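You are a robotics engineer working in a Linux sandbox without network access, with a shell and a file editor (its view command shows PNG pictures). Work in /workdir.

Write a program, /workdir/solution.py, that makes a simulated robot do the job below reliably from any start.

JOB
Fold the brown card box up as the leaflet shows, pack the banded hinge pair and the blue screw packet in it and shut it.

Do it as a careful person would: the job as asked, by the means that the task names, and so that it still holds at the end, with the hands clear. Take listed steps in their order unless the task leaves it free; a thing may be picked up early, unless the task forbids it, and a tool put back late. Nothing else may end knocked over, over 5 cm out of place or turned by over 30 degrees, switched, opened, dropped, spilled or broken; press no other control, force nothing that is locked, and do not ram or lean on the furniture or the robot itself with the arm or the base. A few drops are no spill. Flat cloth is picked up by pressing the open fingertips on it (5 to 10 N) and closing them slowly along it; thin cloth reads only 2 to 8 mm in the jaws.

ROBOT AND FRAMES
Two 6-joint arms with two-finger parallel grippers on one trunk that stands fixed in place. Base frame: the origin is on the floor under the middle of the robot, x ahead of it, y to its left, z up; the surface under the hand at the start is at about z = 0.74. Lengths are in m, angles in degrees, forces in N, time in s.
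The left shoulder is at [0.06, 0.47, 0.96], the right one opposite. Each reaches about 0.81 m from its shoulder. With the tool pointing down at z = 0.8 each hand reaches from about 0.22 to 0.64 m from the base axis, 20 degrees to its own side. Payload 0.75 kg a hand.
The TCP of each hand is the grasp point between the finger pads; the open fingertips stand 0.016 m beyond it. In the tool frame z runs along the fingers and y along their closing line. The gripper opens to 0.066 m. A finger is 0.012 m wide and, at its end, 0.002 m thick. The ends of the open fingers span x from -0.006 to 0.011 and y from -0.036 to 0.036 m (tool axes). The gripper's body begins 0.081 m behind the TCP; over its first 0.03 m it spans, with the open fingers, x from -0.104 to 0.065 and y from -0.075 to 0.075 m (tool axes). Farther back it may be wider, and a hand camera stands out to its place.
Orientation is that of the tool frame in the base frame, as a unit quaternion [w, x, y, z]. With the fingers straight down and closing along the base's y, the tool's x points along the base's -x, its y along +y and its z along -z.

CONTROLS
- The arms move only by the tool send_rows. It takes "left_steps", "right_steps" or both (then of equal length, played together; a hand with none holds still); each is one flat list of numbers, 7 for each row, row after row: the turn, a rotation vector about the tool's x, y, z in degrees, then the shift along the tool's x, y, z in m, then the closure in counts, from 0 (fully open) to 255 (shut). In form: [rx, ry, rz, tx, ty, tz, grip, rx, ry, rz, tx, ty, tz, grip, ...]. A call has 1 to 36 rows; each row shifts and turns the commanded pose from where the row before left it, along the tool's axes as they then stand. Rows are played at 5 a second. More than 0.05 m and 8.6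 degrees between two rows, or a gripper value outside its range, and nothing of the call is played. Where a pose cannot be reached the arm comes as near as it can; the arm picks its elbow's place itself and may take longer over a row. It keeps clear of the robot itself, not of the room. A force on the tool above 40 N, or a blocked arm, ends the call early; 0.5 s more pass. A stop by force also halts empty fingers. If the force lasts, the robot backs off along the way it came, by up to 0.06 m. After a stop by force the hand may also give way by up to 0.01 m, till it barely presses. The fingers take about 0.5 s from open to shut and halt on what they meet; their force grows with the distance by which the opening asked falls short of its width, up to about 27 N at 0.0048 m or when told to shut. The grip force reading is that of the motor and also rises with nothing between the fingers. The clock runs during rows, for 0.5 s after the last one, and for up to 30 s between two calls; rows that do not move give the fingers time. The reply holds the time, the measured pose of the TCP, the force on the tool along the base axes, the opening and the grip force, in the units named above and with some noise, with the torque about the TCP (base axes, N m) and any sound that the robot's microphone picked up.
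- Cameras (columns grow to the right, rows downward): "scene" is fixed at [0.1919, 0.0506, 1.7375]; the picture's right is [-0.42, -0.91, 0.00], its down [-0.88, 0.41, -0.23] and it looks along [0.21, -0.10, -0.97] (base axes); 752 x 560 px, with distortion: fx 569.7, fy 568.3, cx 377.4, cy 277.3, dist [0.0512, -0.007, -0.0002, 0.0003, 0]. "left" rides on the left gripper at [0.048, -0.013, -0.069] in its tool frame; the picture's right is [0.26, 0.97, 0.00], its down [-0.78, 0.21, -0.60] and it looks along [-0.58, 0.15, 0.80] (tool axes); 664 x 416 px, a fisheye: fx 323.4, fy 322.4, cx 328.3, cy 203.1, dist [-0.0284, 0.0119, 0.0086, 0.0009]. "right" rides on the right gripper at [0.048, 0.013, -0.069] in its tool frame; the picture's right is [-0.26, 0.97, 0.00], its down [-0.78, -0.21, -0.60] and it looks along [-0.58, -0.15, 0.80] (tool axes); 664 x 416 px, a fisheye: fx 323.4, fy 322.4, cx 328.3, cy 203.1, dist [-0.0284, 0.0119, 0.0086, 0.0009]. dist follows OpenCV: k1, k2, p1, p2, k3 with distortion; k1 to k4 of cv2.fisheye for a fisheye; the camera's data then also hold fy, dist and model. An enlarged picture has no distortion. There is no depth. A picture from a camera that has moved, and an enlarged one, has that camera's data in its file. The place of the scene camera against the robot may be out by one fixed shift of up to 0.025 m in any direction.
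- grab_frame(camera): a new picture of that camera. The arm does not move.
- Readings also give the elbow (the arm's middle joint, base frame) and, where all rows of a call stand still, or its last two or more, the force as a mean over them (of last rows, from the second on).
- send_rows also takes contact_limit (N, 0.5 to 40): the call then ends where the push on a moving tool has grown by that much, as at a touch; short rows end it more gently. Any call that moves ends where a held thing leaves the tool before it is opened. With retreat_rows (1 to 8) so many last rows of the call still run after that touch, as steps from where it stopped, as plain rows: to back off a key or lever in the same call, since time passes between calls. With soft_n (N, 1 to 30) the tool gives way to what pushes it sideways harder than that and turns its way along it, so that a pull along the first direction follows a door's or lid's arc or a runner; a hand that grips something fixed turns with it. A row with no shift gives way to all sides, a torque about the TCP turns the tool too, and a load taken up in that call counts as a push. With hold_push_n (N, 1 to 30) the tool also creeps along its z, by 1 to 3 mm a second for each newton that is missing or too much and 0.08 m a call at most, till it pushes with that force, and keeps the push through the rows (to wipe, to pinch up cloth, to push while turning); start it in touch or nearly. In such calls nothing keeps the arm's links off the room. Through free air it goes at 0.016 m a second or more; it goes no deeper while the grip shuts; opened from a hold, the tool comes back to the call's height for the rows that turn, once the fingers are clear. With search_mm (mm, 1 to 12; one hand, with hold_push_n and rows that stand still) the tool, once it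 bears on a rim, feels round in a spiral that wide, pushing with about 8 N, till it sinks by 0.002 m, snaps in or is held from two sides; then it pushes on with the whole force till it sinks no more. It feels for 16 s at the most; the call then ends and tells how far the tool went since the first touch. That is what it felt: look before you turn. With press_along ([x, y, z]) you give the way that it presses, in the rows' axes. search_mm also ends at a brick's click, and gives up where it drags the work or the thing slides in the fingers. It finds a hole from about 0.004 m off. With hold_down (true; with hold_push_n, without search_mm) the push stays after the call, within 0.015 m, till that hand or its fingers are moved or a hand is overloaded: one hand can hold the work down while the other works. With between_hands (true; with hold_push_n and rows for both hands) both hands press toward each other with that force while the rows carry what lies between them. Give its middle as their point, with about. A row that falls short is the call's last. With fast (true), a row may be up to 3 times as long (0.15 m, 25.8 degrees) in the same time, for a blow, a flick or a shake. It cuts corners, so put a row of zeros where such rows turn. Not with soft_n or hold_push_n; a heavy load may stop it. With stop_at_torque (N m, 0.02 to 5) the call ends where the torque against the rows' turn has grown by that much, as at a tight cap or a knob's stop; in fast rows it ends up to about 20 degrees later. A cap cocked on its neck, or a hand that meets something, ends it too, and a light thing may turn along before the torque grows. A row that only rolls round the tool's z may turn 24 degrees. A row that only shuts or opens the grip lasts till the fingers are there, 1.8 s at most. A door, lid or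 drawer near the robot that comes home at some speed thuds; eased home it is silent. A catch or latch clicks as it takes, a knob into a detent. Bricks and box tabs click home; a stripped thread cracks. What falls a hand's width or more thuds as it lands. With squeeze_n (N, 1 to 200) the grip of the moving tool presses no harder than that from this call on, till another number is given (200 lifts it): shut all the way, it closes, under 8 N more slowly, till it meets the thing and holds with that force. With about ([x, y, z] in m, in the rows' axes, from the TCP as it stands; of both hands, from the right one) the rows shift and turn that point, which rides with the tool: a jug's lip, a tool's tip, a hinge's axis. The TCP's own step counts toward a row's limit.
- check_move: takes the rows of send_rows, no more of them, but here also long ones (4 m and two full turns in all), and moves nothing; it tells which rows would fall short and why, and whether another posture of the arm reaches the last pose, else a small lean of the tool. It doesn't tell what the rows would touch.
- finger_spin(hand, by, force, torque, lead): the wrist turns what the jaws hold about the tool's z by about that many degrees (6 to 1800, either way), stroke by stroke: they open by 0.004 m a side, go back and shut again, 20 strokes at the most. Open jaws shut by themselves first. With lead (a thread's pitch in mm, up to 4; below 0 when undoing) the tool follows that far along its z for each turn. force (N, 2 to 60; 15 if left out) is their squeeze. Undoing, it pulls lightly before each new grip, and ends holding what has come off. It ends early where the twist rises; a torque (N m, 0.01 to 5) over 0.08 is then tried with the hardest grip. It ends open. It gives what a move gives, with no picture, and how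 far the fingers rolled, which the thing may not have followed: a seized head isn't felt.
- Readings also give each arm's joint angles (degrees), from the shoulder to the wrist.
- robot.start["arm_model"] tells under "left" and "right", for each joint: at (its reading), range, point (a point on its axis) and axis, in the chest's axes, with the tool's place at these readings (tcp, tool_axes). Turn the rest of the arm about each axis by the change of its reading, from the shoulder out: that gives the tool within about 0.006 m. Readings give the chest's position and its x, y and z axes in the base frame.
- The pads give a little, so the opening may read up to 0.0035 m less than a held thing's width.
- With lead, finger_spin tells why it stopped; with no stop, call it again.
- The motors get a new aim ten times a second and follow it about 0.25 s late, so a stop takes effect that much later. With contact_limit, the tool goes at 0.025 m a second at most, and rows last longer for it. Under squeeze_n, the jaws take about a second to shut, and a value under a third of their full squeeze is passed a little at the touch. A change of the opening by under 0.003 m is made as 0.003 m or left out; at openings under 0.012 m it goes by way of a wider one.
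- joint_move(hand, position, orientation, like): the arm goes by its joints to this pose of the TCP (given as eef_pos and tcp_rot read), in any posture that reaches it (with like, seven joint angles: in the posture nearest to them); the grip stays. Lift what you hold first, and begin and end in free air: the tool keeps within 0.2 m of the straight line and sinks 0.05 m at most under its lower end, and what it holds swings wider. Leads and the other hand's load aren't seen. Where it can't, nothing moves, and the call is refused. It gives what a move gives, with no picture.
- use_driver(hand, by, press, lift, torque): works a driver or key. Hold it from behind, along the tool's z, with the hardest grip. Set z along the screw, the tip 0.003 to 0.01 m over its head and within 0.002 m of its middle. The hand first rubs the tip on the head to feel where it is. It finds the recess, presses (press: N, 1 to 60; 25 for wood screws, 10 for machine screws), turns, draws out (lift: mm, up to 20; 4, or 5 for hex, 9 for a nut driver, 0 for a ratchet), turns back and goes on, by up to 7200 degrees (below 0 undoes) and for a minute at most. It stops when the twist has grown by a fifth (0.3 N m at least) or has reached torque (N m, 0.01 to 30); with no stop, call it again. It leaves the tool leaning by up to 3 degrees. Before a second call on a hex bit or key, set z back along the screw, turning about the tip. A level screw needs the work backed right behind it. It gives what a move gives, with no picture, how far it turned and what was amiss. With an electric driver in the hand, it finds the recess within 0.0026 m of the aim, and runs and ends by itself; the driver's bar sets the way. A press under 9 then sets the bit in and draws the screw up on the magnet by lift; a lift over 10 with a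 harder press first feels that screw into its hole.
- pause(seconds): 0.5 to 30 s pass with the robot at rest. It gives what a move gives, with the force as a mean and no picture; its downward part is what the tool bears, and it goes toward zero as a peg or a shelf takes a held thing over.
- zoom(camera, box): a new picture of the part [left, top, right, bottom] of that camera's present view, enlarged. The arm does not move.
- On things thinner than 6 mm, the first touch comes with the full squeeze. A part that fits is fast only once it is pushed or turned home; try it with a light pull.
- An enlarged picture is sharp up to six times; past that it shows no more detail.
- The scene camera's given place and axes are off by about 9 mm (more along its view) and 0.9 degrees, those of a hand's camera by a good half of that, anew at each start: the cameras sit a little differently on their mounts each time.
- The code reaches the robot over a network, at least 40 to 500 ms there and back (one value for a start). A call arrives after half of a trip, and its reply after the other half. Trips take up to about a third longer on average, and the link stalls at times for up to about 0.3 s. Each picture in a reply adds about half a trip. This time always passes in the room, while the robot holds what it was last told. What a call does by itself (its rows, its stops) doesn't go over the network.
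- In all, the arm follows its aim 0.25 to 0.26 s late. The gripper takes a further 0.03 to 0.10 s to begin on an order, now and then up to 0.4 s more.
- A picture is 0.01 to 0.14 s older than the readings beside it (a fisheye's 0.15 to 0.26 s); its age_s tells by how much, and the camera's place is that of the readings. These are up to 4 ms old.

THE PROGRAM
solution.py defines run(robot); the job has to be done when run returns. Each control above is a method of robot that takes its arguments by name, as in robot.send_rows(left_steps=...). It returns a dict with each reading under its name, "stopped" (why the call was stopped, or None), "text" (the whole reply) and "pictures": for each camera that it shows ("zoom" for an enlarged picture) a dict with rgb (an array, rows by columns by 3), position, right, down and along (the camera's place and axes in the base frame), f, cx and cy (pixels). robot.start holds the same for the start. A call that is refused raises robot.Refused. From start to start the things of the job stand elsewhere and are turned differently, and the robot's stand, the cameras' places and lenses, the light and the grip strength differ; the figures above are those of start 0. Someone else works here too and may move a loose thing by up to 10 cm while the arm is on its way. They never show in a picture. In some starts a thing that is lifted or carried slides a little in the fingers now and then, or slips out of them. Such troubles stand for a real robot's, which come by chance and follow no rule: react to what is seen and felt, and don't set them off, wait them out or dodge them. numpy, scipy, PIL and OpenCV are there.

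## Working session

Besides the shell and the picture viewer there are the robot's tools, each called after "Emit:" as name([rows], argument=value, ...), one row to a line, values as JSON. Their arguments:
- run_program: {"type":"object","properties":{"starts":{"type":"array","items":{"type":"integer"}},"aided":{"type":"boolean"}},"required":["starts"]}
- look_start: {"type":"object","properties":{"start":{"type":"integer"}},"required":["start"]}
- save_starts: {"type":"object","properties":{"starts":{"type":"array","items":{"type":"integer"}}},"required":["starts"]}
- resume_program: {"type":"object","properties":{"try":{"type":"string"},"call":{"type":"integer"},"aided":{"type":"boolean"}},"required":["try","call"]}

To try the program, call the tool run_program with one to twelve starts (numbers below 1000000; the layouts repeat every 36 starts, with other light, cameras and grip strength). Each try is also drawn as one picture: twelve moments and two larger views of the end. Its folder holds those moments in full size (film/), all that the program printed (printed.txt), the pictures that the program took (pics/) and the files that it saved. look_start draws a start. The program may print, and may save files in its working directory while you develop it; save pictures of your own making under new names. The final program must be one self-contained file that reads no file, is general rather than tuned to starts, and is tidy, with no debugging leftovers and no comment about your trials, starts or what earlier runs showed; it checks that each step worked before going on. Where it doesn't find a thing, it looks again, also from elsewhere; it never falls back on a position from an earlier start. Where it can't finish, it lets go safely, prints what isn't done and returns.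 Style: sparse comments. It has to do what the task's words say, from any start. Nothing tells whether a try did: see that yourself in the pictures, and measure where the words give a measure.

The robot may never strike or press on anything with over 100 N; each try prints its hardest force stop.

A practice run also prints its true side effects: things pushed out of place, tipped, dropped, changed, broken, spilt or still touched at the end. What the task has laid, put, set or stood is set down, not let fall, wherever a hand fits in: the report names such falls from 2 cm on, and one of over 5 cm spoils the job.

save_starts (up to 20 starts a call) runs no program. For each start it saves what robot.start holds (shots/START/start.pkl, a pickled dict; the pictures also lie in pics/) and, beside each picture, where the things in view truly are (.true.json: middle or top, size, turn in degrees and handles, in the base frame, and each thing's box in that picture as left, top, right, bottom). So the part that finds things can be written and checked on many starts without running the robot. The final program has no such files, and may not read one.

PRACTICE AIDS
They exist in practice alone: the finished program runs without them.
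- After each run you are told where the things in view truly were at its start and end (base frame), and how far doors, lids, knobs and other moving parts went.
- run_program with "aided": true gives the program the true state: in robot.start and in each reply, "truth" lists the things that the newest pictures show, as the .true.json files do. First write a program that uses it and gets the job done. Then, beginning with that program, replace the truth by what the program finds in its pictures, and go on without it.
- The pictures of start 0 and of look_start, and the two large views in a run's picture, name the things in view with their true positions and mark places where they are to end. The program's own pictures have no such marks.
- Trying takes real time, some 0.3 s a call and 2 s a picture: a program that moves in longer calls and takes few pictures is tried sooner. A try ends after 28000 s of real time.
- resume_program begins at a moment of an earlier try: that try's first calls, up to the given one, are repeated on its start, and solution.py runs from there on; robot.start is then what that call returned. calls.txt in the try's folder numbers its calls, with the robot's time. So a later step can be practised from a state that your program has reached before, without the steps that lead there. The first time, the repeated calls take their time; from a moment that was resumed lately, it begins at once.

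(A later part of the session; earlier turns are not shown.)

View /workdir/runs/058_start47/film.png

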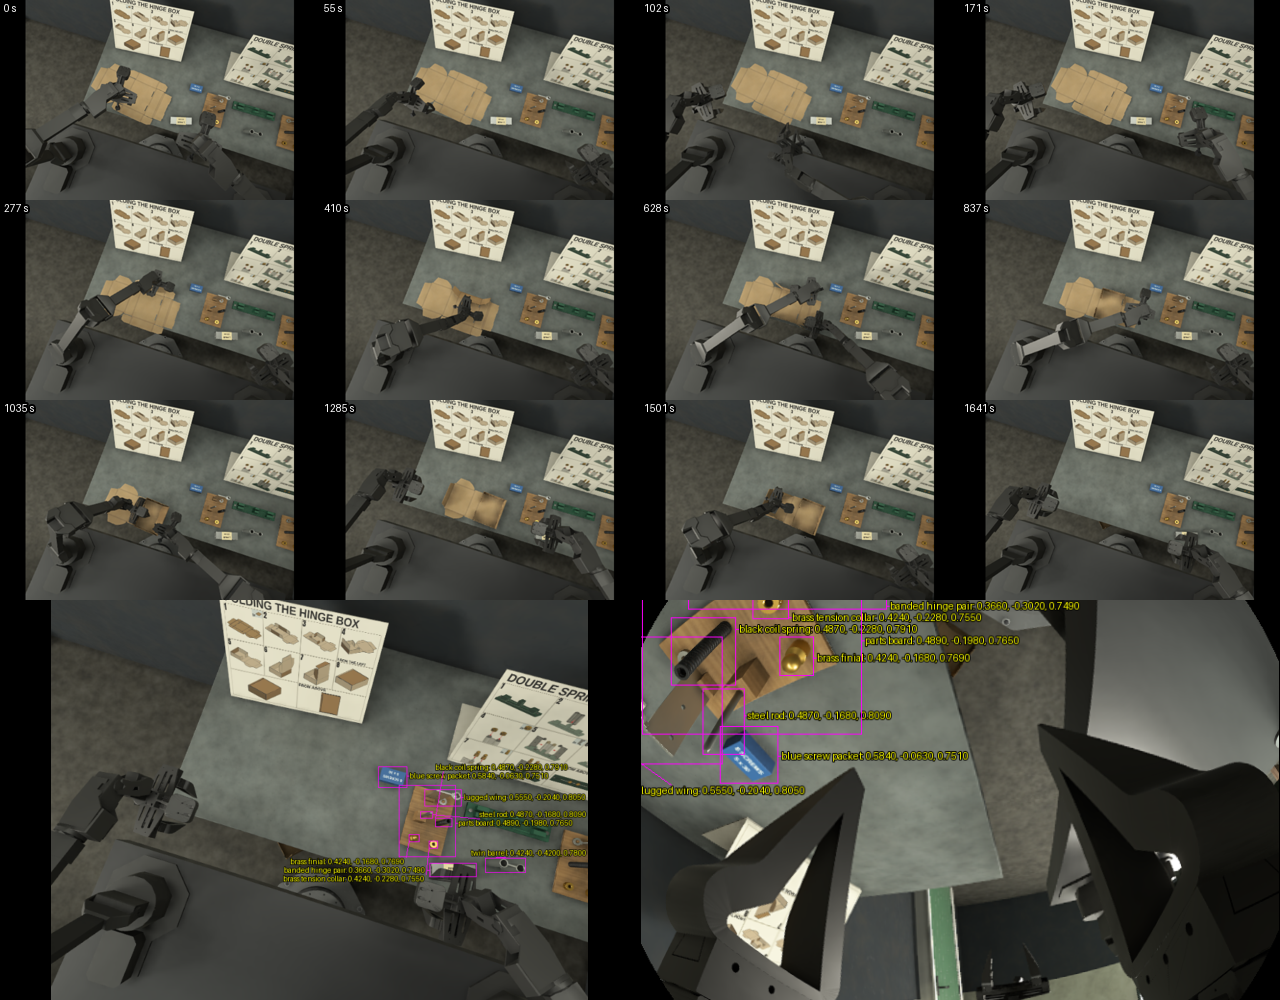

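```bash
cd /workdir; wc -l src/*.py; cat src/a_kin.py src/b_box.py
```

```text
  315 src/a_kin.py
   85 src/b_box.py
  155 src/c_eye.py
  177 src/d_look.py
  346 src/e_fold.py
  286 src/f_items.py
  189 src/g_job.py
 1553 total
"""Folds the card box, packs the hinge pair and the screw packet, and shuts it. Lengths are in mm, angles in degrees."""
import re
from collections import namedtuple
from itertools import cycle, product

import cv2
import numpy as np
from scipy import ndimage, optimize
from scipy.spatial.transform import Rotation

X, Y, Z = np.eye(3)
TABLE = 740.0
HANDS = ('left', 'right')


class Failed(Exception):
    """A step of the job cannot be done."""


class Upset(Failed):
    """A move was stopped or did not find what it expected; it may be tried again."""


def sin(a):
    return np.sin(np.radians(a))


def cos(a):
    return np.cos(np.radians(a))


def atan(y, x):
    return np.degrees(np.arctan2(y, x))


def wrap(a, period=360):
    return (a + period / 2) % period - period / 2


def vec(*v):
    return np.array(v, float)


def norm(v):
    return float(np.linalg.norm(v))


def turn(v):
    return cv2.Rodrigues(np.radians(np.asarray(v, float)))[0]


def turn_vector(R):
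    return np.degrees(Rotation.from_matrix(R).as_rotvec())


def rx(a):
    return turn(X * a)


def ry(a):
    return turn(Y * a)


def rz(a):
    return turn(Z * a)


# ---------------------------------------------------------------- arms

UPPER_ARM, ELBOW_SKEW, FOREARM, HAND_LENGTH = 305.9, 11.23, 300.0, 199.7
FLANGE = ry(90)
TIP = vec(2.5, 0, 16)
OPEN = 66.0
STIFFNESS = 1000 * vec(4.5, 7, 3.8, 1.3, 2.5, 0.25)
LOWEST, HIGHEST = vec(-170, -100, 5, -170, -100, -170), vec(170, 69, 174, 170, 122, 170)

# The hand as balls in the tool frame: x, y, z, radius.
HAND_BALLS = vec((2, 0, 0, 16), (2, 0, -30, 28), (2, 0, -62, 38), (2, 52, -89, 30), (2, -52, -89, 30), (0, 0, -105, 38),
                 (0, 0, -150, 36), (-78, 0, -112, 33), (-45, 0, -120, 25), (54, 0, -76, 27))

Way = namedtuple('Way', 'tip R gap force', defaults=(None, np.zeros(3)))


def shifted(way, by):
    return way._replace(tip=way.tip + by)


def relaxed(way):
    return way._replace(force=np.zeros(3))


def tool(azimuth, tilt, roll=0):
    """Fingers leaning from straight down toward the azimuth; at roll 0 the closing line is level."""
    return rz(azimuth) @ ry(180 - tilt) @ rz(roll)


class Arm:
    """Kinematics of one arm, and the command that brings its soft joints to a wanted pose."""

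    def __init__(self, name, reading):
        self.name = name
        self.side = -1 if name == 'left' else 1
        self.shoulder = vec(60, -470 * self.side, 960)
        self.offset, self.mount_error = np.zeros(6), np.zeros(6)
        self.way = Way(None, None, OPEN)
        self.restart(reading)
        (p, R), (eye, axes) = self.forward(self.q), picture_pose(reading['pictures'][name])
        self.mount = R.T @ (eye - p), R.T @ axes

    def chain(self, q):
        s = self.side
        A = rz(s * q[0])
        elbow = self.shoulder + A @ ry(q[1] + ELBOW_SKEW)[:, 2] * UPPER_ARM
        B = A @ ry(q[1] + q[2] - 90)
        wrist = elbow + B[:, 0] * FOREARM
        C = B @ rx(s * q[3])
        D = C @ ry(q[4])
        R = D @ rx(s * q[5]) @ FLANGE
        axes = np.array([s * Z, A[:, 1], A[:, 1], s * B[:, 0], C[:, 1], s * D[:, 0]])
        return wrist + R[:, 2] * HAND_LENGTH, R, axes, np.array([self.shoulder] * 2 + [elbow] + [wrist] * 3)

    def forward(self, q):
        return self.chain(q)[:2]

    def inverse(self, p, R, like):
        s = self.side
        w = p - R[:, 2] * HAND_LENGTH - self.shoulder
        d = norm(w)
        if d >= UPPER_ARM + FOREARM:
            return None
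        azimuth = atan(w[1], w[0])
        a = np.degrees(np.arccos((UPPER_ARM ** 2 + d * d - FOREARM ** 2) / (2 * UPPER_ARM * d)))
        b = np.degrees(np.arccos((UPPER_ARM ** 2 + FOREARM ** 2 - d * d) / (2 * UPPER_ARM * FOREARM)))
        q2, q3 = atan(np.hypot(w[0], w[1]), w[2]) - a - ELBOW_SKEW, 180 - b + ELBOW_SKEW
        M = (rz(azimuth) @ ry(q2 + q3 - 90)).T @ R @ FLANGE.T
        q4, q5, q6 = atan(M[1, 0], -M[2, 0]), np.degrees(np.arccos(np.clip(M[0, 0], -1, 1))), atan(M[0, 1], M[0, 2])
        both = [vec(s * azimuth, q2, q3, s * q4, q5, s * q6),
                vec(s * azimuth, q2, q3, s * wrap(q4 + 180), -q5, s * wrap(q6 + 180))]
        return both[0] if like is None else min(both, key=lambda q: np.abs(q - like).sum())

    def joints(self, reading):
        w, x, y, z = reading[self.name + '_tcp_rot']
        rough = np.delete(np.array(reading[self.name + '_joint angles'], float), 2)
        q = self.inverse(1000 * np.array(reading[self.name + '_eef_pos']), Rotation.from_quat([x, y, z, w]).as_matrix(), rough)
        return rough if q is None else q

    def tip_at(self, q):
        p, R = self.forward(q + self.offset)
        return p + R @ TIP, R

    def seat(self, error=None):
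        """The camera in the tool frame."""
        error = self.mount_error if error is None else error
        return self.mount[0] + error[:3], self.mount[1] @ turn(error[3:6])

    def camera(self, q, errors=None):
        p, R = self.forward(q + (self.offset if errors is None else errors[:6]))
        eye, axes = self.seat(None if errors is None else errors[6:12])
        return p + R @ eye, R @ axes

    def gaze(self, target, R, distance):
        """The way from which the hand's camera sees the target between its open fingertips."""
        eye = self.seat()[0] - TIP
        return Way(target - R @ eye * (1 - distance / norm(eye)), R, OPEN)

    def balls(self, q):
        p, R, _, points = self.chain(q + self.offset)
        links = np.vstack([np.linspace(points[3], points[2], 7), np.linspace(points[2], points[0], 6)[1:]])
        return np.vstack([np.c_[p + HAND_BALLS[:, :3] @ R.T, HAND_BALLS[:, 3]], np.c_[links, np.full(len(links), 48)]])

    def within(self, q, margin=4):
        return q is not None and bool(np.all((q > LOWEST + margin) & (q < HIGHEST - margin)))

    def joints_for(self, tip, R, like=None):
        q = self.inverse(tip - R @ TIP, R, like)
        return None if q is None else q - self.offset

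    def reaches(self, tip, R):
        q = self.joints_for(tip, R)
        return self.within(q) and norm(self.chain(q)[3][3] - self.shoulder) < 590

    def leaning(self, tips, least=0, most=48, skew=0):
        """The most upright tool that reaches these points and the air above them, or None."""
        out = np.mean(tips, 0) - self.shoulder
        tools = (tool(atan(out[1], out[0]) + skew, tilt) for tilt in range(least, most + 1, 3))
        return next((R for R in tools if all(self.reaches(tip + up * Z, R) for tip in tips for up in (0, 90))), None)

    def sag(self, q):
        """The joints' give under gravity, and the half width of their friction band."""
        p, _, _, points = self.chain(q)
        out = rz(self.side * q[0])[:, 0] / 1000
        a, b, c = np.diff(np.array([points[0], points[2], points[3], p]) @ out)
        load = a + 0.893 * b + 0.281 * c
        return -vec(0, 3.07 * load, 1.116 * (b + 0.253 * c), 0, 1.07 * c, 0), vec(0.13, 0.33 + 1.81 * load, 0.43, 0.135, 0.176, 0.14)

    def restart(self, reading):
        self.q = self.joints(reading)
        self.drag, self.travel = vec(0, 0.225, 0.338, 0, 0.353, 0), np.zeros(6)
        give, band = self.sag(self.q)
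        self.command = self.forward(self.q + give + band * self.drag)
        self.way = Way(*self.tip_at(self.q), self.way.gap)

    def settle(self, reading):
        """In free air: correct the kept command by what the reading shows."""
        q = self.joints(reading)
        aim = self.inverse(*self.command, q)
        if aim is not None:
            give, band = self.sag(q)
            self.drag = np.where(np.abs(self.travel) > 1, self.drag, np.clip((aim - q - give) / band, -1, 1))
            self.command = self.forward(q + give + band * self.drag)
        self.q = q
        self.way = Way(*self.tip_at(q), self.way.gap)

    def solve(self, way, like=None):
        q = self.joints_for(way.tip, way.R, like)
        if q is None:
            raise Upset(f'the {self.name} hand cannot reach its work')
        return q

    def row(self, way):
        q = self.solve(way, self.q)
        p, R, axes, points = self.chain(q)
        push = np.cross(axes, p + R @ TIP - points) @ way.force / STIFFNESS
        step = q - self.q
        self.drag = np.clip(self.drag + (step + np.clip(0.2 * push, -0.15, 0.15)) / 0.08, -1, 1)
        self.travel = step + np.where(step * self.travel < 0, 0, self.travel)
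        self.q, self.way = q, way
        give, band = self.sag(q)
        (p0, R0), (p1, R1) = self.command, self.forward(q + give + band * self.drag + push)
        r, t = turn_vector(R0.T @ R1), R0.T @ (p1 - p0)
        over = max(norm(r) / 8.4, norm(t) / 49, 1)
        self.command = p0 + R0 @ t / over, R0 @ turn(r / over)
        return [*(r / over), *(t / over / 1000), np.clip(255 * (1 - way.gap / OPEN), 0, 255)]

    def line(self, ways, speed=25, spin=6, rows=1):
        """Ways cut into rows; a gap of 0 shuts the fingers at once."""
        path, a, q = [], self.way, self.q
        for b in ways:
            b = b._replace(gap=a.gap) if b.gap is None else b
            r = turn_vector(a.R.T @ b.R)
            ramp = a.gap > 0 and b.gap > 0
            before, q = q, self.solve(b, q)
            n = max(rows, int(np.ceil(max(norm(b.tip - a.tip) / speed, norm(r) / spin, np.abs(q - before).max() / 9))))
            for t in np.arange(1, n + 1) / n:
                path.append(Way(a.tip + (b.tip - a.tip) * t, a.R @ turn(r * t),
                                a.gap + (b.gap - a.gap) * t if ramp else b.gap, a.force + (b.force - a.force) * t))
            a = b
        return path

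    def swing(self, way):
        """A move by the joints."""
        q = self.solve(way)
        n = 2 + int(max(norm(way.tip - self.way.tip) / 30, np.abs(q - self.q).max() / 5, norm(turn_vector(way.R @ self.way.R.T)) / 5))
        gap = self.way.gap if way.gap is None else way.gap
        return [Way(*self.tip_at(self.q + (q - self.q) * t), gap) for t in np.arange(1, n + 1) / n]


class Rig:
    """Both arms, played together."""

    def __init__(self, robot):
        self.robot, self.reading = robot, robot.start
        self.arms = {h: Arm(h, robot.start) for h in HANDS}
        self.heard = ''

    def play(self, paths, carrying=False, **options):
        """Plays the rows. Card that springs out of a pinch is no reason to stop."""
        n = max(len(p) for p in paths.values()) + 1
        for h, p in paths.items():
            for way in p:
                self.arms[h].solve(way)
            p = p + p[-1:] * (n - len(p))
            paths[h] = [b._replace(gap=a.gap) for a, b in zip([self.arms[h].way] + p, p)]
        i = 0
        while i < n:
            steps = {h + '_steps': [float(x) for way in p[i:i + 36] for x in self.arms[h].row(way)] for h, p in paths.items()}
            self.note(self.robot.send_rows(**steps, **options))
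            why = self.reading['stopped']
            if not why and 'out of reach' not in self.reading['text']:
                i += 36
                continue
            pressing = {h: [arm.way] * n for h, arm in self.arms.items() if arm.way.force.any()}
            for h in HANDS if why else paths:
                self.arms[h].restart(self.reading)
            if carrying or 'left the tool' not in (why or ''):
                raise Upset(why or 'a hand fell short')
            paths = {**pressing, **paths}
            i = min(i + int(re.search(r'row (\d+)', why)[1]), n - 1)

    def note(self, reading):
        self.reading = reading
        self.heard += reading['text'] + '\n'

    def move(self, hand, *ways, speed=25, spin=6, rows=1, **options):
        self.play({hand: self.arms[hand].line(ways, speed, spin, rows)}, **options)

    def swing(self, **goals):
        self.play({h: self.arms[h].swing(way) for h, way in goals.items()})
        for h in goals:
            self.settle(h)

    def settle(self, hand):
        self.arms[hand].settle(self.reading)

    def wait(self, seconds):
        self.note(self.robot.pause(seconds=seconds))

    def gap(self, hand):
        return 1000 * self.reading[hand + '_grip_width']

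    def tip(self, hand):
        return self.arms[hand].tip_at(self.arms[hand].joints(self.reading))

    def miss(self, hand):
        return self.tip(hand)[0] - self.arms[hand].way.tip
# ---------------------------------------------------------------- the blank

CARD = 3.0
MIDDLE = vec(0, 58, 0)
# Box frame: origin under the middle of the floor, +y toward the lid. Each panel: parent, a point on its crease, outward direction, outline.
Panel = namedtuple('Panel', 'parent crease out outline')


def mirrored(outline):
    return [(-x, y) for x, y in outline[::-1]]


def symmetric(*half):
    return list(half) + mirrored(half)


PANELS = {
    'floor': Panel(None, (0, 0), (0, 1), symmetric((86.5, -71.6), (86.5, 71.6))),
    'front wall': Panel('floor', (0, -71.6), (0, -1), symmetric((87.8, -121.7), (87.8, -76.8), (86.5, -71.6))),
    'wall top': Panel('front wall', (0, -121.7), (0, -1), symmetric((83.7, -128.3), (83.9, -121.7))),
    'inner wall': Panel('wall top', (0, -128.3), (0, -1), symmetric((80.7, -175), (83.7, -128.3))),
    'back wall': Panel('floor', (0, 71.6), (0, 1), symmetric((86.6, 71.6), (86.6, 121.6))),
    'lid': Panel('back wall', (0, 121.6), (0, 1), symmetric((82.5, 121.6), (82.5, 254.5))),
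    'flap': Panel('lid', (0, 254.5), (0, 1), symmetric((77.3, 254.5), (65.8, 295.7)))}
for side, sign, flip in (('far', 1, list), ('near', -1, mirrored)):
    PANELS.update({
        f'{side} side': Panel('floor', (86.5 * sign, 10), (sign, 0), flip([(86.5, -68.2), (136.5, -68.2), (136.5, 68.2), (86.5, 68.2)])),
        f'{side} front ear': Panel(f'{side} side', (86.5 * sign, -68.2), (0, -1),
                                   flip([(89.5, -68.2), (89.5, -127.2), (124.6, -127.2), (134.6, -107.2), (134.6, -68.2)])),
        f'{side} back ear': Panel(f'{side} side', (86.5 * sign, 68.2), (0, 1),
                                  flip([(89.5, 68.2), (134.6, 68.2), (134.6, 105.2), (124.6, 125.2), (89.5, 125.2)])),
        f'{side} wing': Panel('lid', (82.3 * sign, 202), (sign, 0), flip([(82.5, 127.6), (90.6, 129), (98.9, 134.8), (107.3, 144.3),
                                                                       (115.9, 157.4), (124.3, 173.5), (124.3, 231.1), (82.5, 247.3)])),
        f'{side} tab': Panel('inner wall', (0, -175), (0, -1), flip([(30, -175), (31.9, -178), (63.1, -178), (65, -175)]))})


def both_faces(outline, step=None):
    ring = np.array(outline, float)
    if step:
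        ring = np.vstack([np.linspace(a, b, int(norm(b - a) / step) + 1, endpoint=False) for a, b in zip(ring, np.roll(ring, -1, 0))])
    return np.vstack([np.c_[ring, np.full(len(ring), z)] for z in (0, CARD)])


CORNERS = {name: both_faces(panel.outline) for name, panel in PANELS.items()}
EDGES = {name: both_faces(panel.outline, 5) for name, panel in PANELS.items()}


class Box(namedtuple('Box', 'x y yaw angles')):
    """Where the box stands, and how far each crease is folded."""

    @property
    def origin(self):
        return vec(self.x, self.y, TABLE)

    def point(self, p):
        return self.origin + np.asarray(p, float) @ rz(self.yaw).T

    def local(self, p):
        return (np.asarray(p, float) - self.origin) @ rz(self.yaw)

    def way(self, tip, R, gap=None, force=(0, 0, 0)):
        return Way(self.point(tip), rz(self.yaw) @ R, gap, rz(self.yaw) @ np.asarray(force, float))

    def toward(self, goal, t):
        """That part of the way to the goal, turning about the middle of the blank."""
        yaw = self.yaw + t * wrap(goal.yaw - self.yaw)
        x, y, _ = (1 - t) * self.point(MIDDLE) + t * goal.point(MIDDLE) - rz(yaw) @ MIDDLE
        return self._replace(x=x, y=y, yaw=wrap(yaw))

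    def angle(self, name):
        return self.angles.get(name, 0.0)

    def folded(self, angles):
        return self._replace(angles={**self.angles, **angles})

    def place(self, points):
        """Points given per panel on the flat blank, as they now stand in the base frame."""
        frames = {None: (self.origin, rz(self.yaw))}
        for name, (parent, crease, out, _) in PANELS.items():
            t, R = frames[parent]
            if self.angle(name):
                pivot, Q = vec(*crease, CARD / 2), turn(vec(out[1], -out[0], 0) * self.angle(name))
                t, R = t + R @ (pivot - Q @ pivot), R @ Q
            frames[name] = t, R
        return {name: frames[name][0] + p @ frames[name][1].T for name, p in points.items()}
```

```bash
cd /workdir; cat src/c_eye.py src/d_look.py
```

```text
# ---------------------------------------------------------------- seeing

def picture_pose(picture):
    u, _, v = np.linalg.svd(np.array([picture['right'], picture['down'], picture['along']]).T)
    return 1000 * np.array(picture['position']), u @ v


def disc(radius):
    return cv2.getStructuringElement(cv2.MORPH_ELLIPSE, (2 * radius + 1, 2 * radius + 1))


def closed(mask, radius=2):
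    return cv2.morphologyEx(mask.astype(np.uint8), cv2.MORPH_CLOSE, disc(radius))


def sample(image, uv, order=1):
    return ndimage.map_coordinates(image, [uv[:, 1], uv[:, 0]], order=order, mode='nearest')


class View:
    """A picture without distortion: what in it is card, and where its camera stood."""

    def __init__(self, picture, camera=None, q=None):
        self.camera, self.q = camera, q
        self.given = self.pose = picture_pose(picture)
        self.f = picture['f']
        fisheye = picture.get('model') == 'fisheye'
        self.size = (920, 620) if fisheye else picture['rgb'].shape[1::-1]
        self.centre = vec(*self.size) / 2 if fisheye else vec(picture['cx'], picture['cy'])
        lens = np.array([[self.f, 0, picture['cx']], [0, picture.get('fy', self.f), picture['cy']], [0, 0, 1]])
        plain = np.array([[self.f, 0, self.centre[0]], [0, self.f, self.centre[1]], [0, 0, 1]])
        maps = (cv2.fisheye if fisheye else cv2).initUndistortRectifyMap(
            lens, np.array(picture.get('dist', np.zeros(5)), float), np.eye(3), plain, self.size, cv2.CV_32FC1)
        self.rgb = cv2.GaussianBlur(cv2.remap(picture['rgb'], *maps, cv2.INTER_LINEAR).astype(np.float32), (0, 0), 0.8)
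        red, green, blue = self.rgb.transpose(2, 0, 1)
        unclipped = np.maximum(red, green * (green / (blue + 1)) ** 0.75)
        red = red + (unclipped - red) * np.clip((red - 212) / 12, 0, 1)
        self.light = red + green + blue
        self.bright = np.percentile(self.light, 90)
        warm = (red - blue) / (self.light + 20)
        grey = warm[(self.light > 0.4 * self.bright) & (warm < 0.09)]
        self.warm = warm - (np.median(grey) if len(grey) > 3000 else 0.01)
        self.card = closed(cv2.morphologyEx((self.warm > 0.072).astype(np.uint8), cv2.MORPH_OPEN, disc(1)))
        self.frame = cv2.remap(np.ones(picture['rgb'].shape[:2], np.uint8), *maps, cv2.INTER_NEAREST)
        self.hide(self.blank())

    def hide(self, mask):
        """Takes out what is too dark or covered by the robot, and measures the distance to the card's outline."""
        dark = self.light < self.bright * np.where(np.abs(self.warm - 0.075) < 0.035, 0.3, 0.17)
        self.known = self.frame & (mask == 0) & (1 - cv2.morphologyEx(dark.astype(np.uint8), cv2.MORPH_OPEN, disc(2)))
        card, bare = self.known & self.card, self.known & (1 - self.card)
        self.distance = cv2.distanceTransform(1 - card, cv2.DIST_L2, 5) - cv2.distanceTransform(1 - bare, cv2.DIST_L2, 5)
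        self.distance -= 0.5 * np.sign(self.distance)
        self.clear = cv2.erode(self.known, disc(4), borderValue=0)

    def project(self, points, pose=None):
        p, R = pose or self.pose
        c = (points - p) @ R
        return self.centre + self.f * c[:, :2] / np.maximum(c[:, 2:], 15)

    def blank(self):
        return np.zeros(self.size[::-1], np.uint8)

    def draw(self, box):
        mask = self.blank()
        for corners in box.place(CORNERS).values():
            cv2.fillConvexPoly(mask, cv2.convexHull(np.round(16 * self.project(corners)).astype(np.int32)), 1, shift=4)
        return mask

    def outline(self, box):
        """The points of the box's edges that lie on its outline here, per panel."""
        inner = cv2.erode(closed(self.draw(box)), disc(1))
        chosen = {}
        for name, points in box.place(EDGES).items():
            uv = self.project(points)
            keep = (sample(inner, uv, 0) == 0) & (sample(self.clear, uv, 0) > 0)
            if keep.any():
                chosen[name] = EDGES[name][keep]
        return chosen

    def misses(self, box, outline, pose=None):
        if not outline:
            return np.zeros(0)
        return sample(self.distance, self.project(np.vstack(list(box.place(outline).values())), pose))

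    def mismatch(self, box):
        return cv2.countNonZero((self.draw(box) ^ self.card) & self.known)

    def from_above(self, image, low, high, step, height=CARD):
        """The picture as a map of the plane at that height; rows run along x."""
        x, y = np.mgrid[low[0]:high[0]:step, low[1]:high[1]:step]
        uv = self.project(np.c_[x.ravel(), y.ravel(), np.full(x.size, TABLE + height)]).astype(np.float32).reshape(*x.shape, 2)
        return cv2.remap(image, uv[..., 0], uv[..., 1], cv2.INTER_LINEAR)

    def plan(self, box, low, step, size):
        shape, eye = np.zeros((size, size), np.float32), self.pose[0]
        for corners in box.place(CORNERS).values():
            flat = eye + (corners - eye) * (eye[2] - TABLE - CARD) / np.maximum(eye[2] - corners[:, 2:], 20)
            cv2.fillConvexPoly(shape, cv2.convexHull(np.round(16 * (flat[:, 1::-1] - low[::-1]) / step).astype(np.int32)), 1, shift=4)
        return shape


def solve(residuals, x, spread, scale, rounds=4, start=None):
    """Robust Gauss-Newton with a prior of that spread about the start; residuals are in pixels."""
    x, spread = np.array(x, float), np.asarray(spread, float)
    start = x.copy() if start is None else start
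    for _ in range(rounds):
        r = residuals(x)
        J = np.array([(residuals(x + d) - residuals(x - d)) / 0.3 for d in 0.15 * np.eye(len(x))]).T
        weight = 0.1 / (1 + (r / scale) ** 2) ** 2 / max(scale / 2, 1) ** 2
        x -= np.linalg.solve(J.T @ (weight[:, None] * J) + np.diag(spread ** -2), J.T @ (weight * r) + (x - start) / spread ** 2)
    return x


def search(views, box, reach, turns, step=4):
    """The best place for the box within that reach and among those turns."""
    low, high = box.origin[:2] - 340, box.origin[:2] + 340
    maps = [view.from_above(view.known * (2 * view.card.astype(np.float32) - 1), low - reach, high + reach, step) for view in views]
    best = -np.inf, box
    for yaw in box.yaw + np.asarray(turns):
        shapes = [view.plan(box._replace(yaw=yaw), low, step, 680 // step) for view in views]
        score = sum(cv2.matchTemplate(seen, 2 * shape - cv2.dilate(shape, disc(3)), cv2.TM_CCORR) for seen, shape in zip(maps, shapes))
        i, j = np.unravel_index(score.argmax(), score.shape)
        if score[i, j] > best[0]:
            best = score[i, j], box._replace(x=box.x + i * step - reach, y=box.y + j * step - reach, yaw=wrap(yaw))
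    return best[1]


def refine(views, box, names=(), scales=(10, 4, 2)):
    """Fits the box's place and the named creases to the outlines."""
    def at(x):
        return Box(*x[:3], box.angles).folded(dict(zip(names, x[3:])))

    x = start = vec(*box[:3], *map(box.angle, names))
    for scale in scales:
        outlines = [view.outline(at(x)) for view in views]
        x = solve(lambda x: np.concatenate([view.misses(at(x), outline) for view, outline in zip(views, outlines)]),
                  x, [15, 15, 6] + [8] * len(names), scale, 3, start)
    return at(x)


def agreement(views, box, names=PANELS):
    """The share of the outline of the named panels that lies on the card's edge, and how much of it is in view."""
    misses = np.concatenate([view.misses(box, {n: p for n, p in view.outline(box).items() if n in names}) for view in views])
    return (np.mean(np.abs(misses) < 2) if len(misses) else 0.0), len(misses)


def track(views, box, names, reach):
    box = search(views, box, reach, range(-reach // 5, reach // 5 + 1, 3))
    for scales in ((10, 4), (4, 2)):
        for name in names:
            angles = range(0, 130 if name == 'inner wall' else 93 if name == 'lid' else 101, 4)
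            box = min((box.folded({name: a}) for a in angles), key=lambda b: sum(view.mismatch(b) for view in views))
        box = refine(views, box, names, scales)
    return box
# ---------------------------------------------------------------- looking and calibrating

PARKED = {'left': Way(vec(300, 450, 980), tool(-50, 15), OPEN), 'right': Way(vec(300, -330, 990), tool(50, 15), OPEN)}
FINGER = vec(*[(x, y, z) for z, xs, ys in ((16, (-4, 9), (33, 36)), (-45, (-22, 27), (33, 57)), (-81, (-17, 22), (33, 58)))
               for x in xs for y in ys])
LANDMARKS = vec((80, -175, CARD), (-80, -175, CARD), (135, 0, CARD), (-135, 0, CARD), (120, 230, CARD), (-120, 230, CARD))
RIM = np.vstack([CORNERS[name][CORNERS[name][:, 2] > 0][1::2] for name in PANELS if 'ear' in name or 'wing' in name or 'tab' in name])
# Per hand: joint offsets, the camera's shift and turn, the outline's bias. For the scene camera the last three only.
HAND_SPREAD = vec(1.5, 1, 1, 2.5, 2, 3, 5, 5, 6, 0.5, 0.5, 0.5, 0.5)
SCENE_SPREAD = vec(20, 20, 20, 1, 1, 1, 0.5)


def other(hand):
    return HANDS[1 - HANDS.index(hand)]


class Looker(Rig):
    """Knows where the box is, and how the arms' readings differ from the truth."""

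    box = None
    scene_error = np.zeros(6)

    def park(self, *hands):
        self.swing(**{h: PARKED[h] for h in hands})

    def in_free_air(self, hand, q):
        balls, others = self.arms[hand].balls(q), self.arms[other(hand)].balls(self.arms[other(hand)].q)
        x, _, z, r = balls.T
        apart = np.linalg.norm(balls[:, None, :3] - others[:, :3], axis=2) - r[:, None] - others[:, 3]
        return bool(np.all(z - r - TABLE > np.clip(1.7 * (x + r - 540), 140, 300)) and apart.min() > 40)

    def pose(self, view, errors=None):
        if view.camera in HANDS:
            return self.arms[view.camera].camera(view.q[view.camera], errors)
        errors = self.scene_error if errors is None else errors
        return view.given[0] + errors[:3], view.given[1] @ turn(errors[3:6])

    def placed(self, view):
        """Gives the view its camera's place as now known, and hides the robot in it."""
        view.pose, mask = self.pose(view), view.blank()
        for hand, arm in self.arms.items():
            if hand == view.camera:
                for side in (1, -1):
                    cv2.fillConvexPoly(mask, cv2.convexHull(np.int32(view.project(FINGER * (1, side, 1), arm.seat()))), 1)
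                continue
            balls = arm.balls(view.q[hand])
            depth = (balls[:, :3] - view.pose[0]) @ view.pose[1][:, 2]
            for (u, v), r, d in zip(view.project(balls[:, :3]), balls[:, 3], depth):
                if d > r:
                    cv2.circle(mask, (int(u), int(v)), int(view.f * r / d), 1, -1)
        view.hide(cv2.dilate(mask, disc(8)))
        return view

    def view(self, camera, around=None):
        """A new picture; the scene's is enlarged around the given points."""
        if around is None:
            picture = self.robot.grab_frame(camera=camera)['pictures'][camera]
        else:
            whole = self.robot.start['pictures'][camera]
            eye, axes = picture_pose(whole)
            c = (around - eye - self.scene_error[:3]) @ axes
            uv, size = vec(whole['cx'], whole['cy']) + whole['f'] * c[:, :2] / c[:, 2:], vec(*whole['rgb'].shape[1::-1])
            span = size * np.clip(((np.ptp(uv, axis=0) + 90) / size).max(), 0.2, 0.98)
            corner = np.clip((uv.min(0) + uv.max(0) - span) / 2, 0, size - span - 1)
            picture = self.robot.zoom(camera=camera, box=[int(x) for x in (*corner, *corner + span)])['pictures']['zoom']
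        return self.placed(View(picture, camera, {h: arm.joints(self.reading) for h, arm in self.arms.items()}))

    def stand(self, **ways):
        """Swings there and comes to rest."""
        self.play({h: self.arms[h].swing(way) + [way] * 2 for h, way in ways.items()})
        for hand in ways:
            self.settle(hand)

    def telling_ways(self, hand, count):
        """Ways to see the flat blank, each chosen to tell the most about the arm's errors that the others leave open."""
        arm, rim = self.arms[hand], self.box.point(RIM)
        sample_view = self.placed(View(self.robot.start['pictures'][hand], hand, {h: a.q for h, a in self.arms.items()}))
        window = cv2.erode(sample_view.frame, disc(30), borderValue=0)
        for side in (1, -1):
            hull = cv2.convexHull(np.int32(sample_view.project(FINGER * (1, side, 1), arm.mount)))
            cv2.polylines(cv2.fillConvexPoly(window, hull, 0), [hull], True, 0, 50)
        choices = []
        for yaw, azimuth, tilt, distance in product(range(-150, 151, 30), range(0, 360, 45), (0, 22, 44), (290, 370, 480)):
            R = rz(azimuth) @ ry(-tilt) @ rz(-azimuth) @ tool(yaw, 0) @ ry(25)
            way = arm.gaze(rim.mean(0), R, distance)
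            q = arm.joints_for(way.tip, way.R)
            if (tilt or not azimuth) and arm.within(q, 10) and way.tip[0] > 250 and self.in_free_air(hand, q):
                seen = rim[sample(window, sample_view.project(rim, arm.camera(q)), 0) > 0]
                if len(seen) > 0.5 * len(rim):
                    J = np.array([(sample_view.project(seen, arm.camera(q, d)) - sample_view.project(seen, arm.camera(q, -d))).ravel() / 0.2
                                  for d in 0.1 * np.eye(12)]).T
                    choices.append((way, q, J.T @ J / 3))
        known, last = np.diag(HAND_SPREAD[:12] ** -2), arm.q
        for _ in range(count):
            choices.sort(key=lambda c: np.abs(c[1] - last).max() / 250 - np.linalg.slogdet(known + c[2])[1])
            for i, (way, q, gain) in enumerate(choices):
                if all(self.in_free_air(hand, p) for p in np.linspace(last, q, 8)):
                    known, last = known + gain, q
                    del choices[i]
                    yield way
                    break

    def calibrate(self):
        """The flat blank is the target: its outline in many views gives each joint's offset and each camera's place."""
        views = [self.view('scene', self.box.point(RIM))]
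        for hand in HANDS:
            for way in self.telling_ways(hand, 9):
                self.stand(**{hand: way})
                views.append(self.view(hand))
            self.park(hand)
        return self.fit_cameras(views)

    def fit_cameras(self, views):
        part = {'left': slice(3, 16), 'right': slice(16, 29), 'scene': slice(29, 36)}

        def project(x, view, points):
            return view.project(Box(*x[:3], {}).point(points), self.pose(view, x[part[view.camera]]))

        def marks(x):
            return np.concatenate([(project(x, view, LANDMARKS) - seen).ravel() for view, seen in zip(views, apparent)])

        def edges(x):
            return np.concatenate([sample(view.distance, project(x, view, points)) + x[part[view.camera]][-1]
                                   for view, points in zip(views, outlines)])

        def adopt(x):
            self.box, self.scene_error = Box(*x[:3], {}), x[part['scene']][:6]
            for hand, arm in self.arms.items():
                arm.offset, arm.mount_error = x[part[hand]][:6], x[part[hand]][6:12]

        apparent = [view.project(search([view], self.box, 96, range(-15, 16, 3)).point(LANDMARKS)) for view in views]
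        x = start = np.r_[self.box[:3], np.zeros(33)]
        spread = np.r_[30, 30, 5, HAND_SPREAD, HAND_SPREAD, SCENE_SPREAD]
        for scale in (60, 20, 8):
            x = solve(marks, x, spread * 4, scale, 2, start)
        for scale in (10, 5, 2.5, 1.5):
            adopt(x)
            outlines = [np.vstack([np.zeros((0, 3)), *self.placed(view).outline(self.box).values()]) for view in views]
            x = solve(edges, x, spread, scale, 3, start)
        adopt(x)
        self.fits = [agreement([self.placed(view)], self.box)[0] for view in views]
        good = np.sort(self.fits)[2] > 0.6
        self.x = x
        if not good:
            adopt(start)
        for hand in HANDS:
            self.settle(hand)
        return good

    def find_blank(self):
        view = self.view('scene')
        self.box = refine([view], search([view], Box(420, 150, 0, {}), 240, range(0, 360, 6), 8))
        return agreement([view], self.box)[0]

    def post(self, hand):
        """Where a free hand watches from: each looks along the box from its own end."""
        side = self.arms[hand].side
        target = vec(np.clip(self.box.x, 330, 440), self.box.y + (0 if side > 0 else 115), TABLE)
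        return self.arms[hand].gaze(target, tool(92 * side, 18), 420)

    def survey(self, close):
        self.stand(**{h: self.post(h) for h in HANDS})
        corners = np.vstack(list(self.box.place(CORNERS).values()))
        return [self.view('scene', corners if close else None)] + [self.view(h) for h in HANDS]

    def look(self, *names):
        """Finds the box again, and the angles of the named creases; if it is not where it was left, the search widens."""
        for reach in (60, 180, 240, 60):
            self.views = self.survey(reach == 60)
            box = track(self.views, self.box, names, reach)
            if agreement(self.views, box)[0] < 0.45:
                names = (*names, *(n for n in ('far side', 'near side', 'front wall', 'back wall') if n not in names))
                continue
            moved, self.box = norm(box.origin - self.box.origin), box
            if moved < 70:
                return
        raise Failed('the box is not found again')
```

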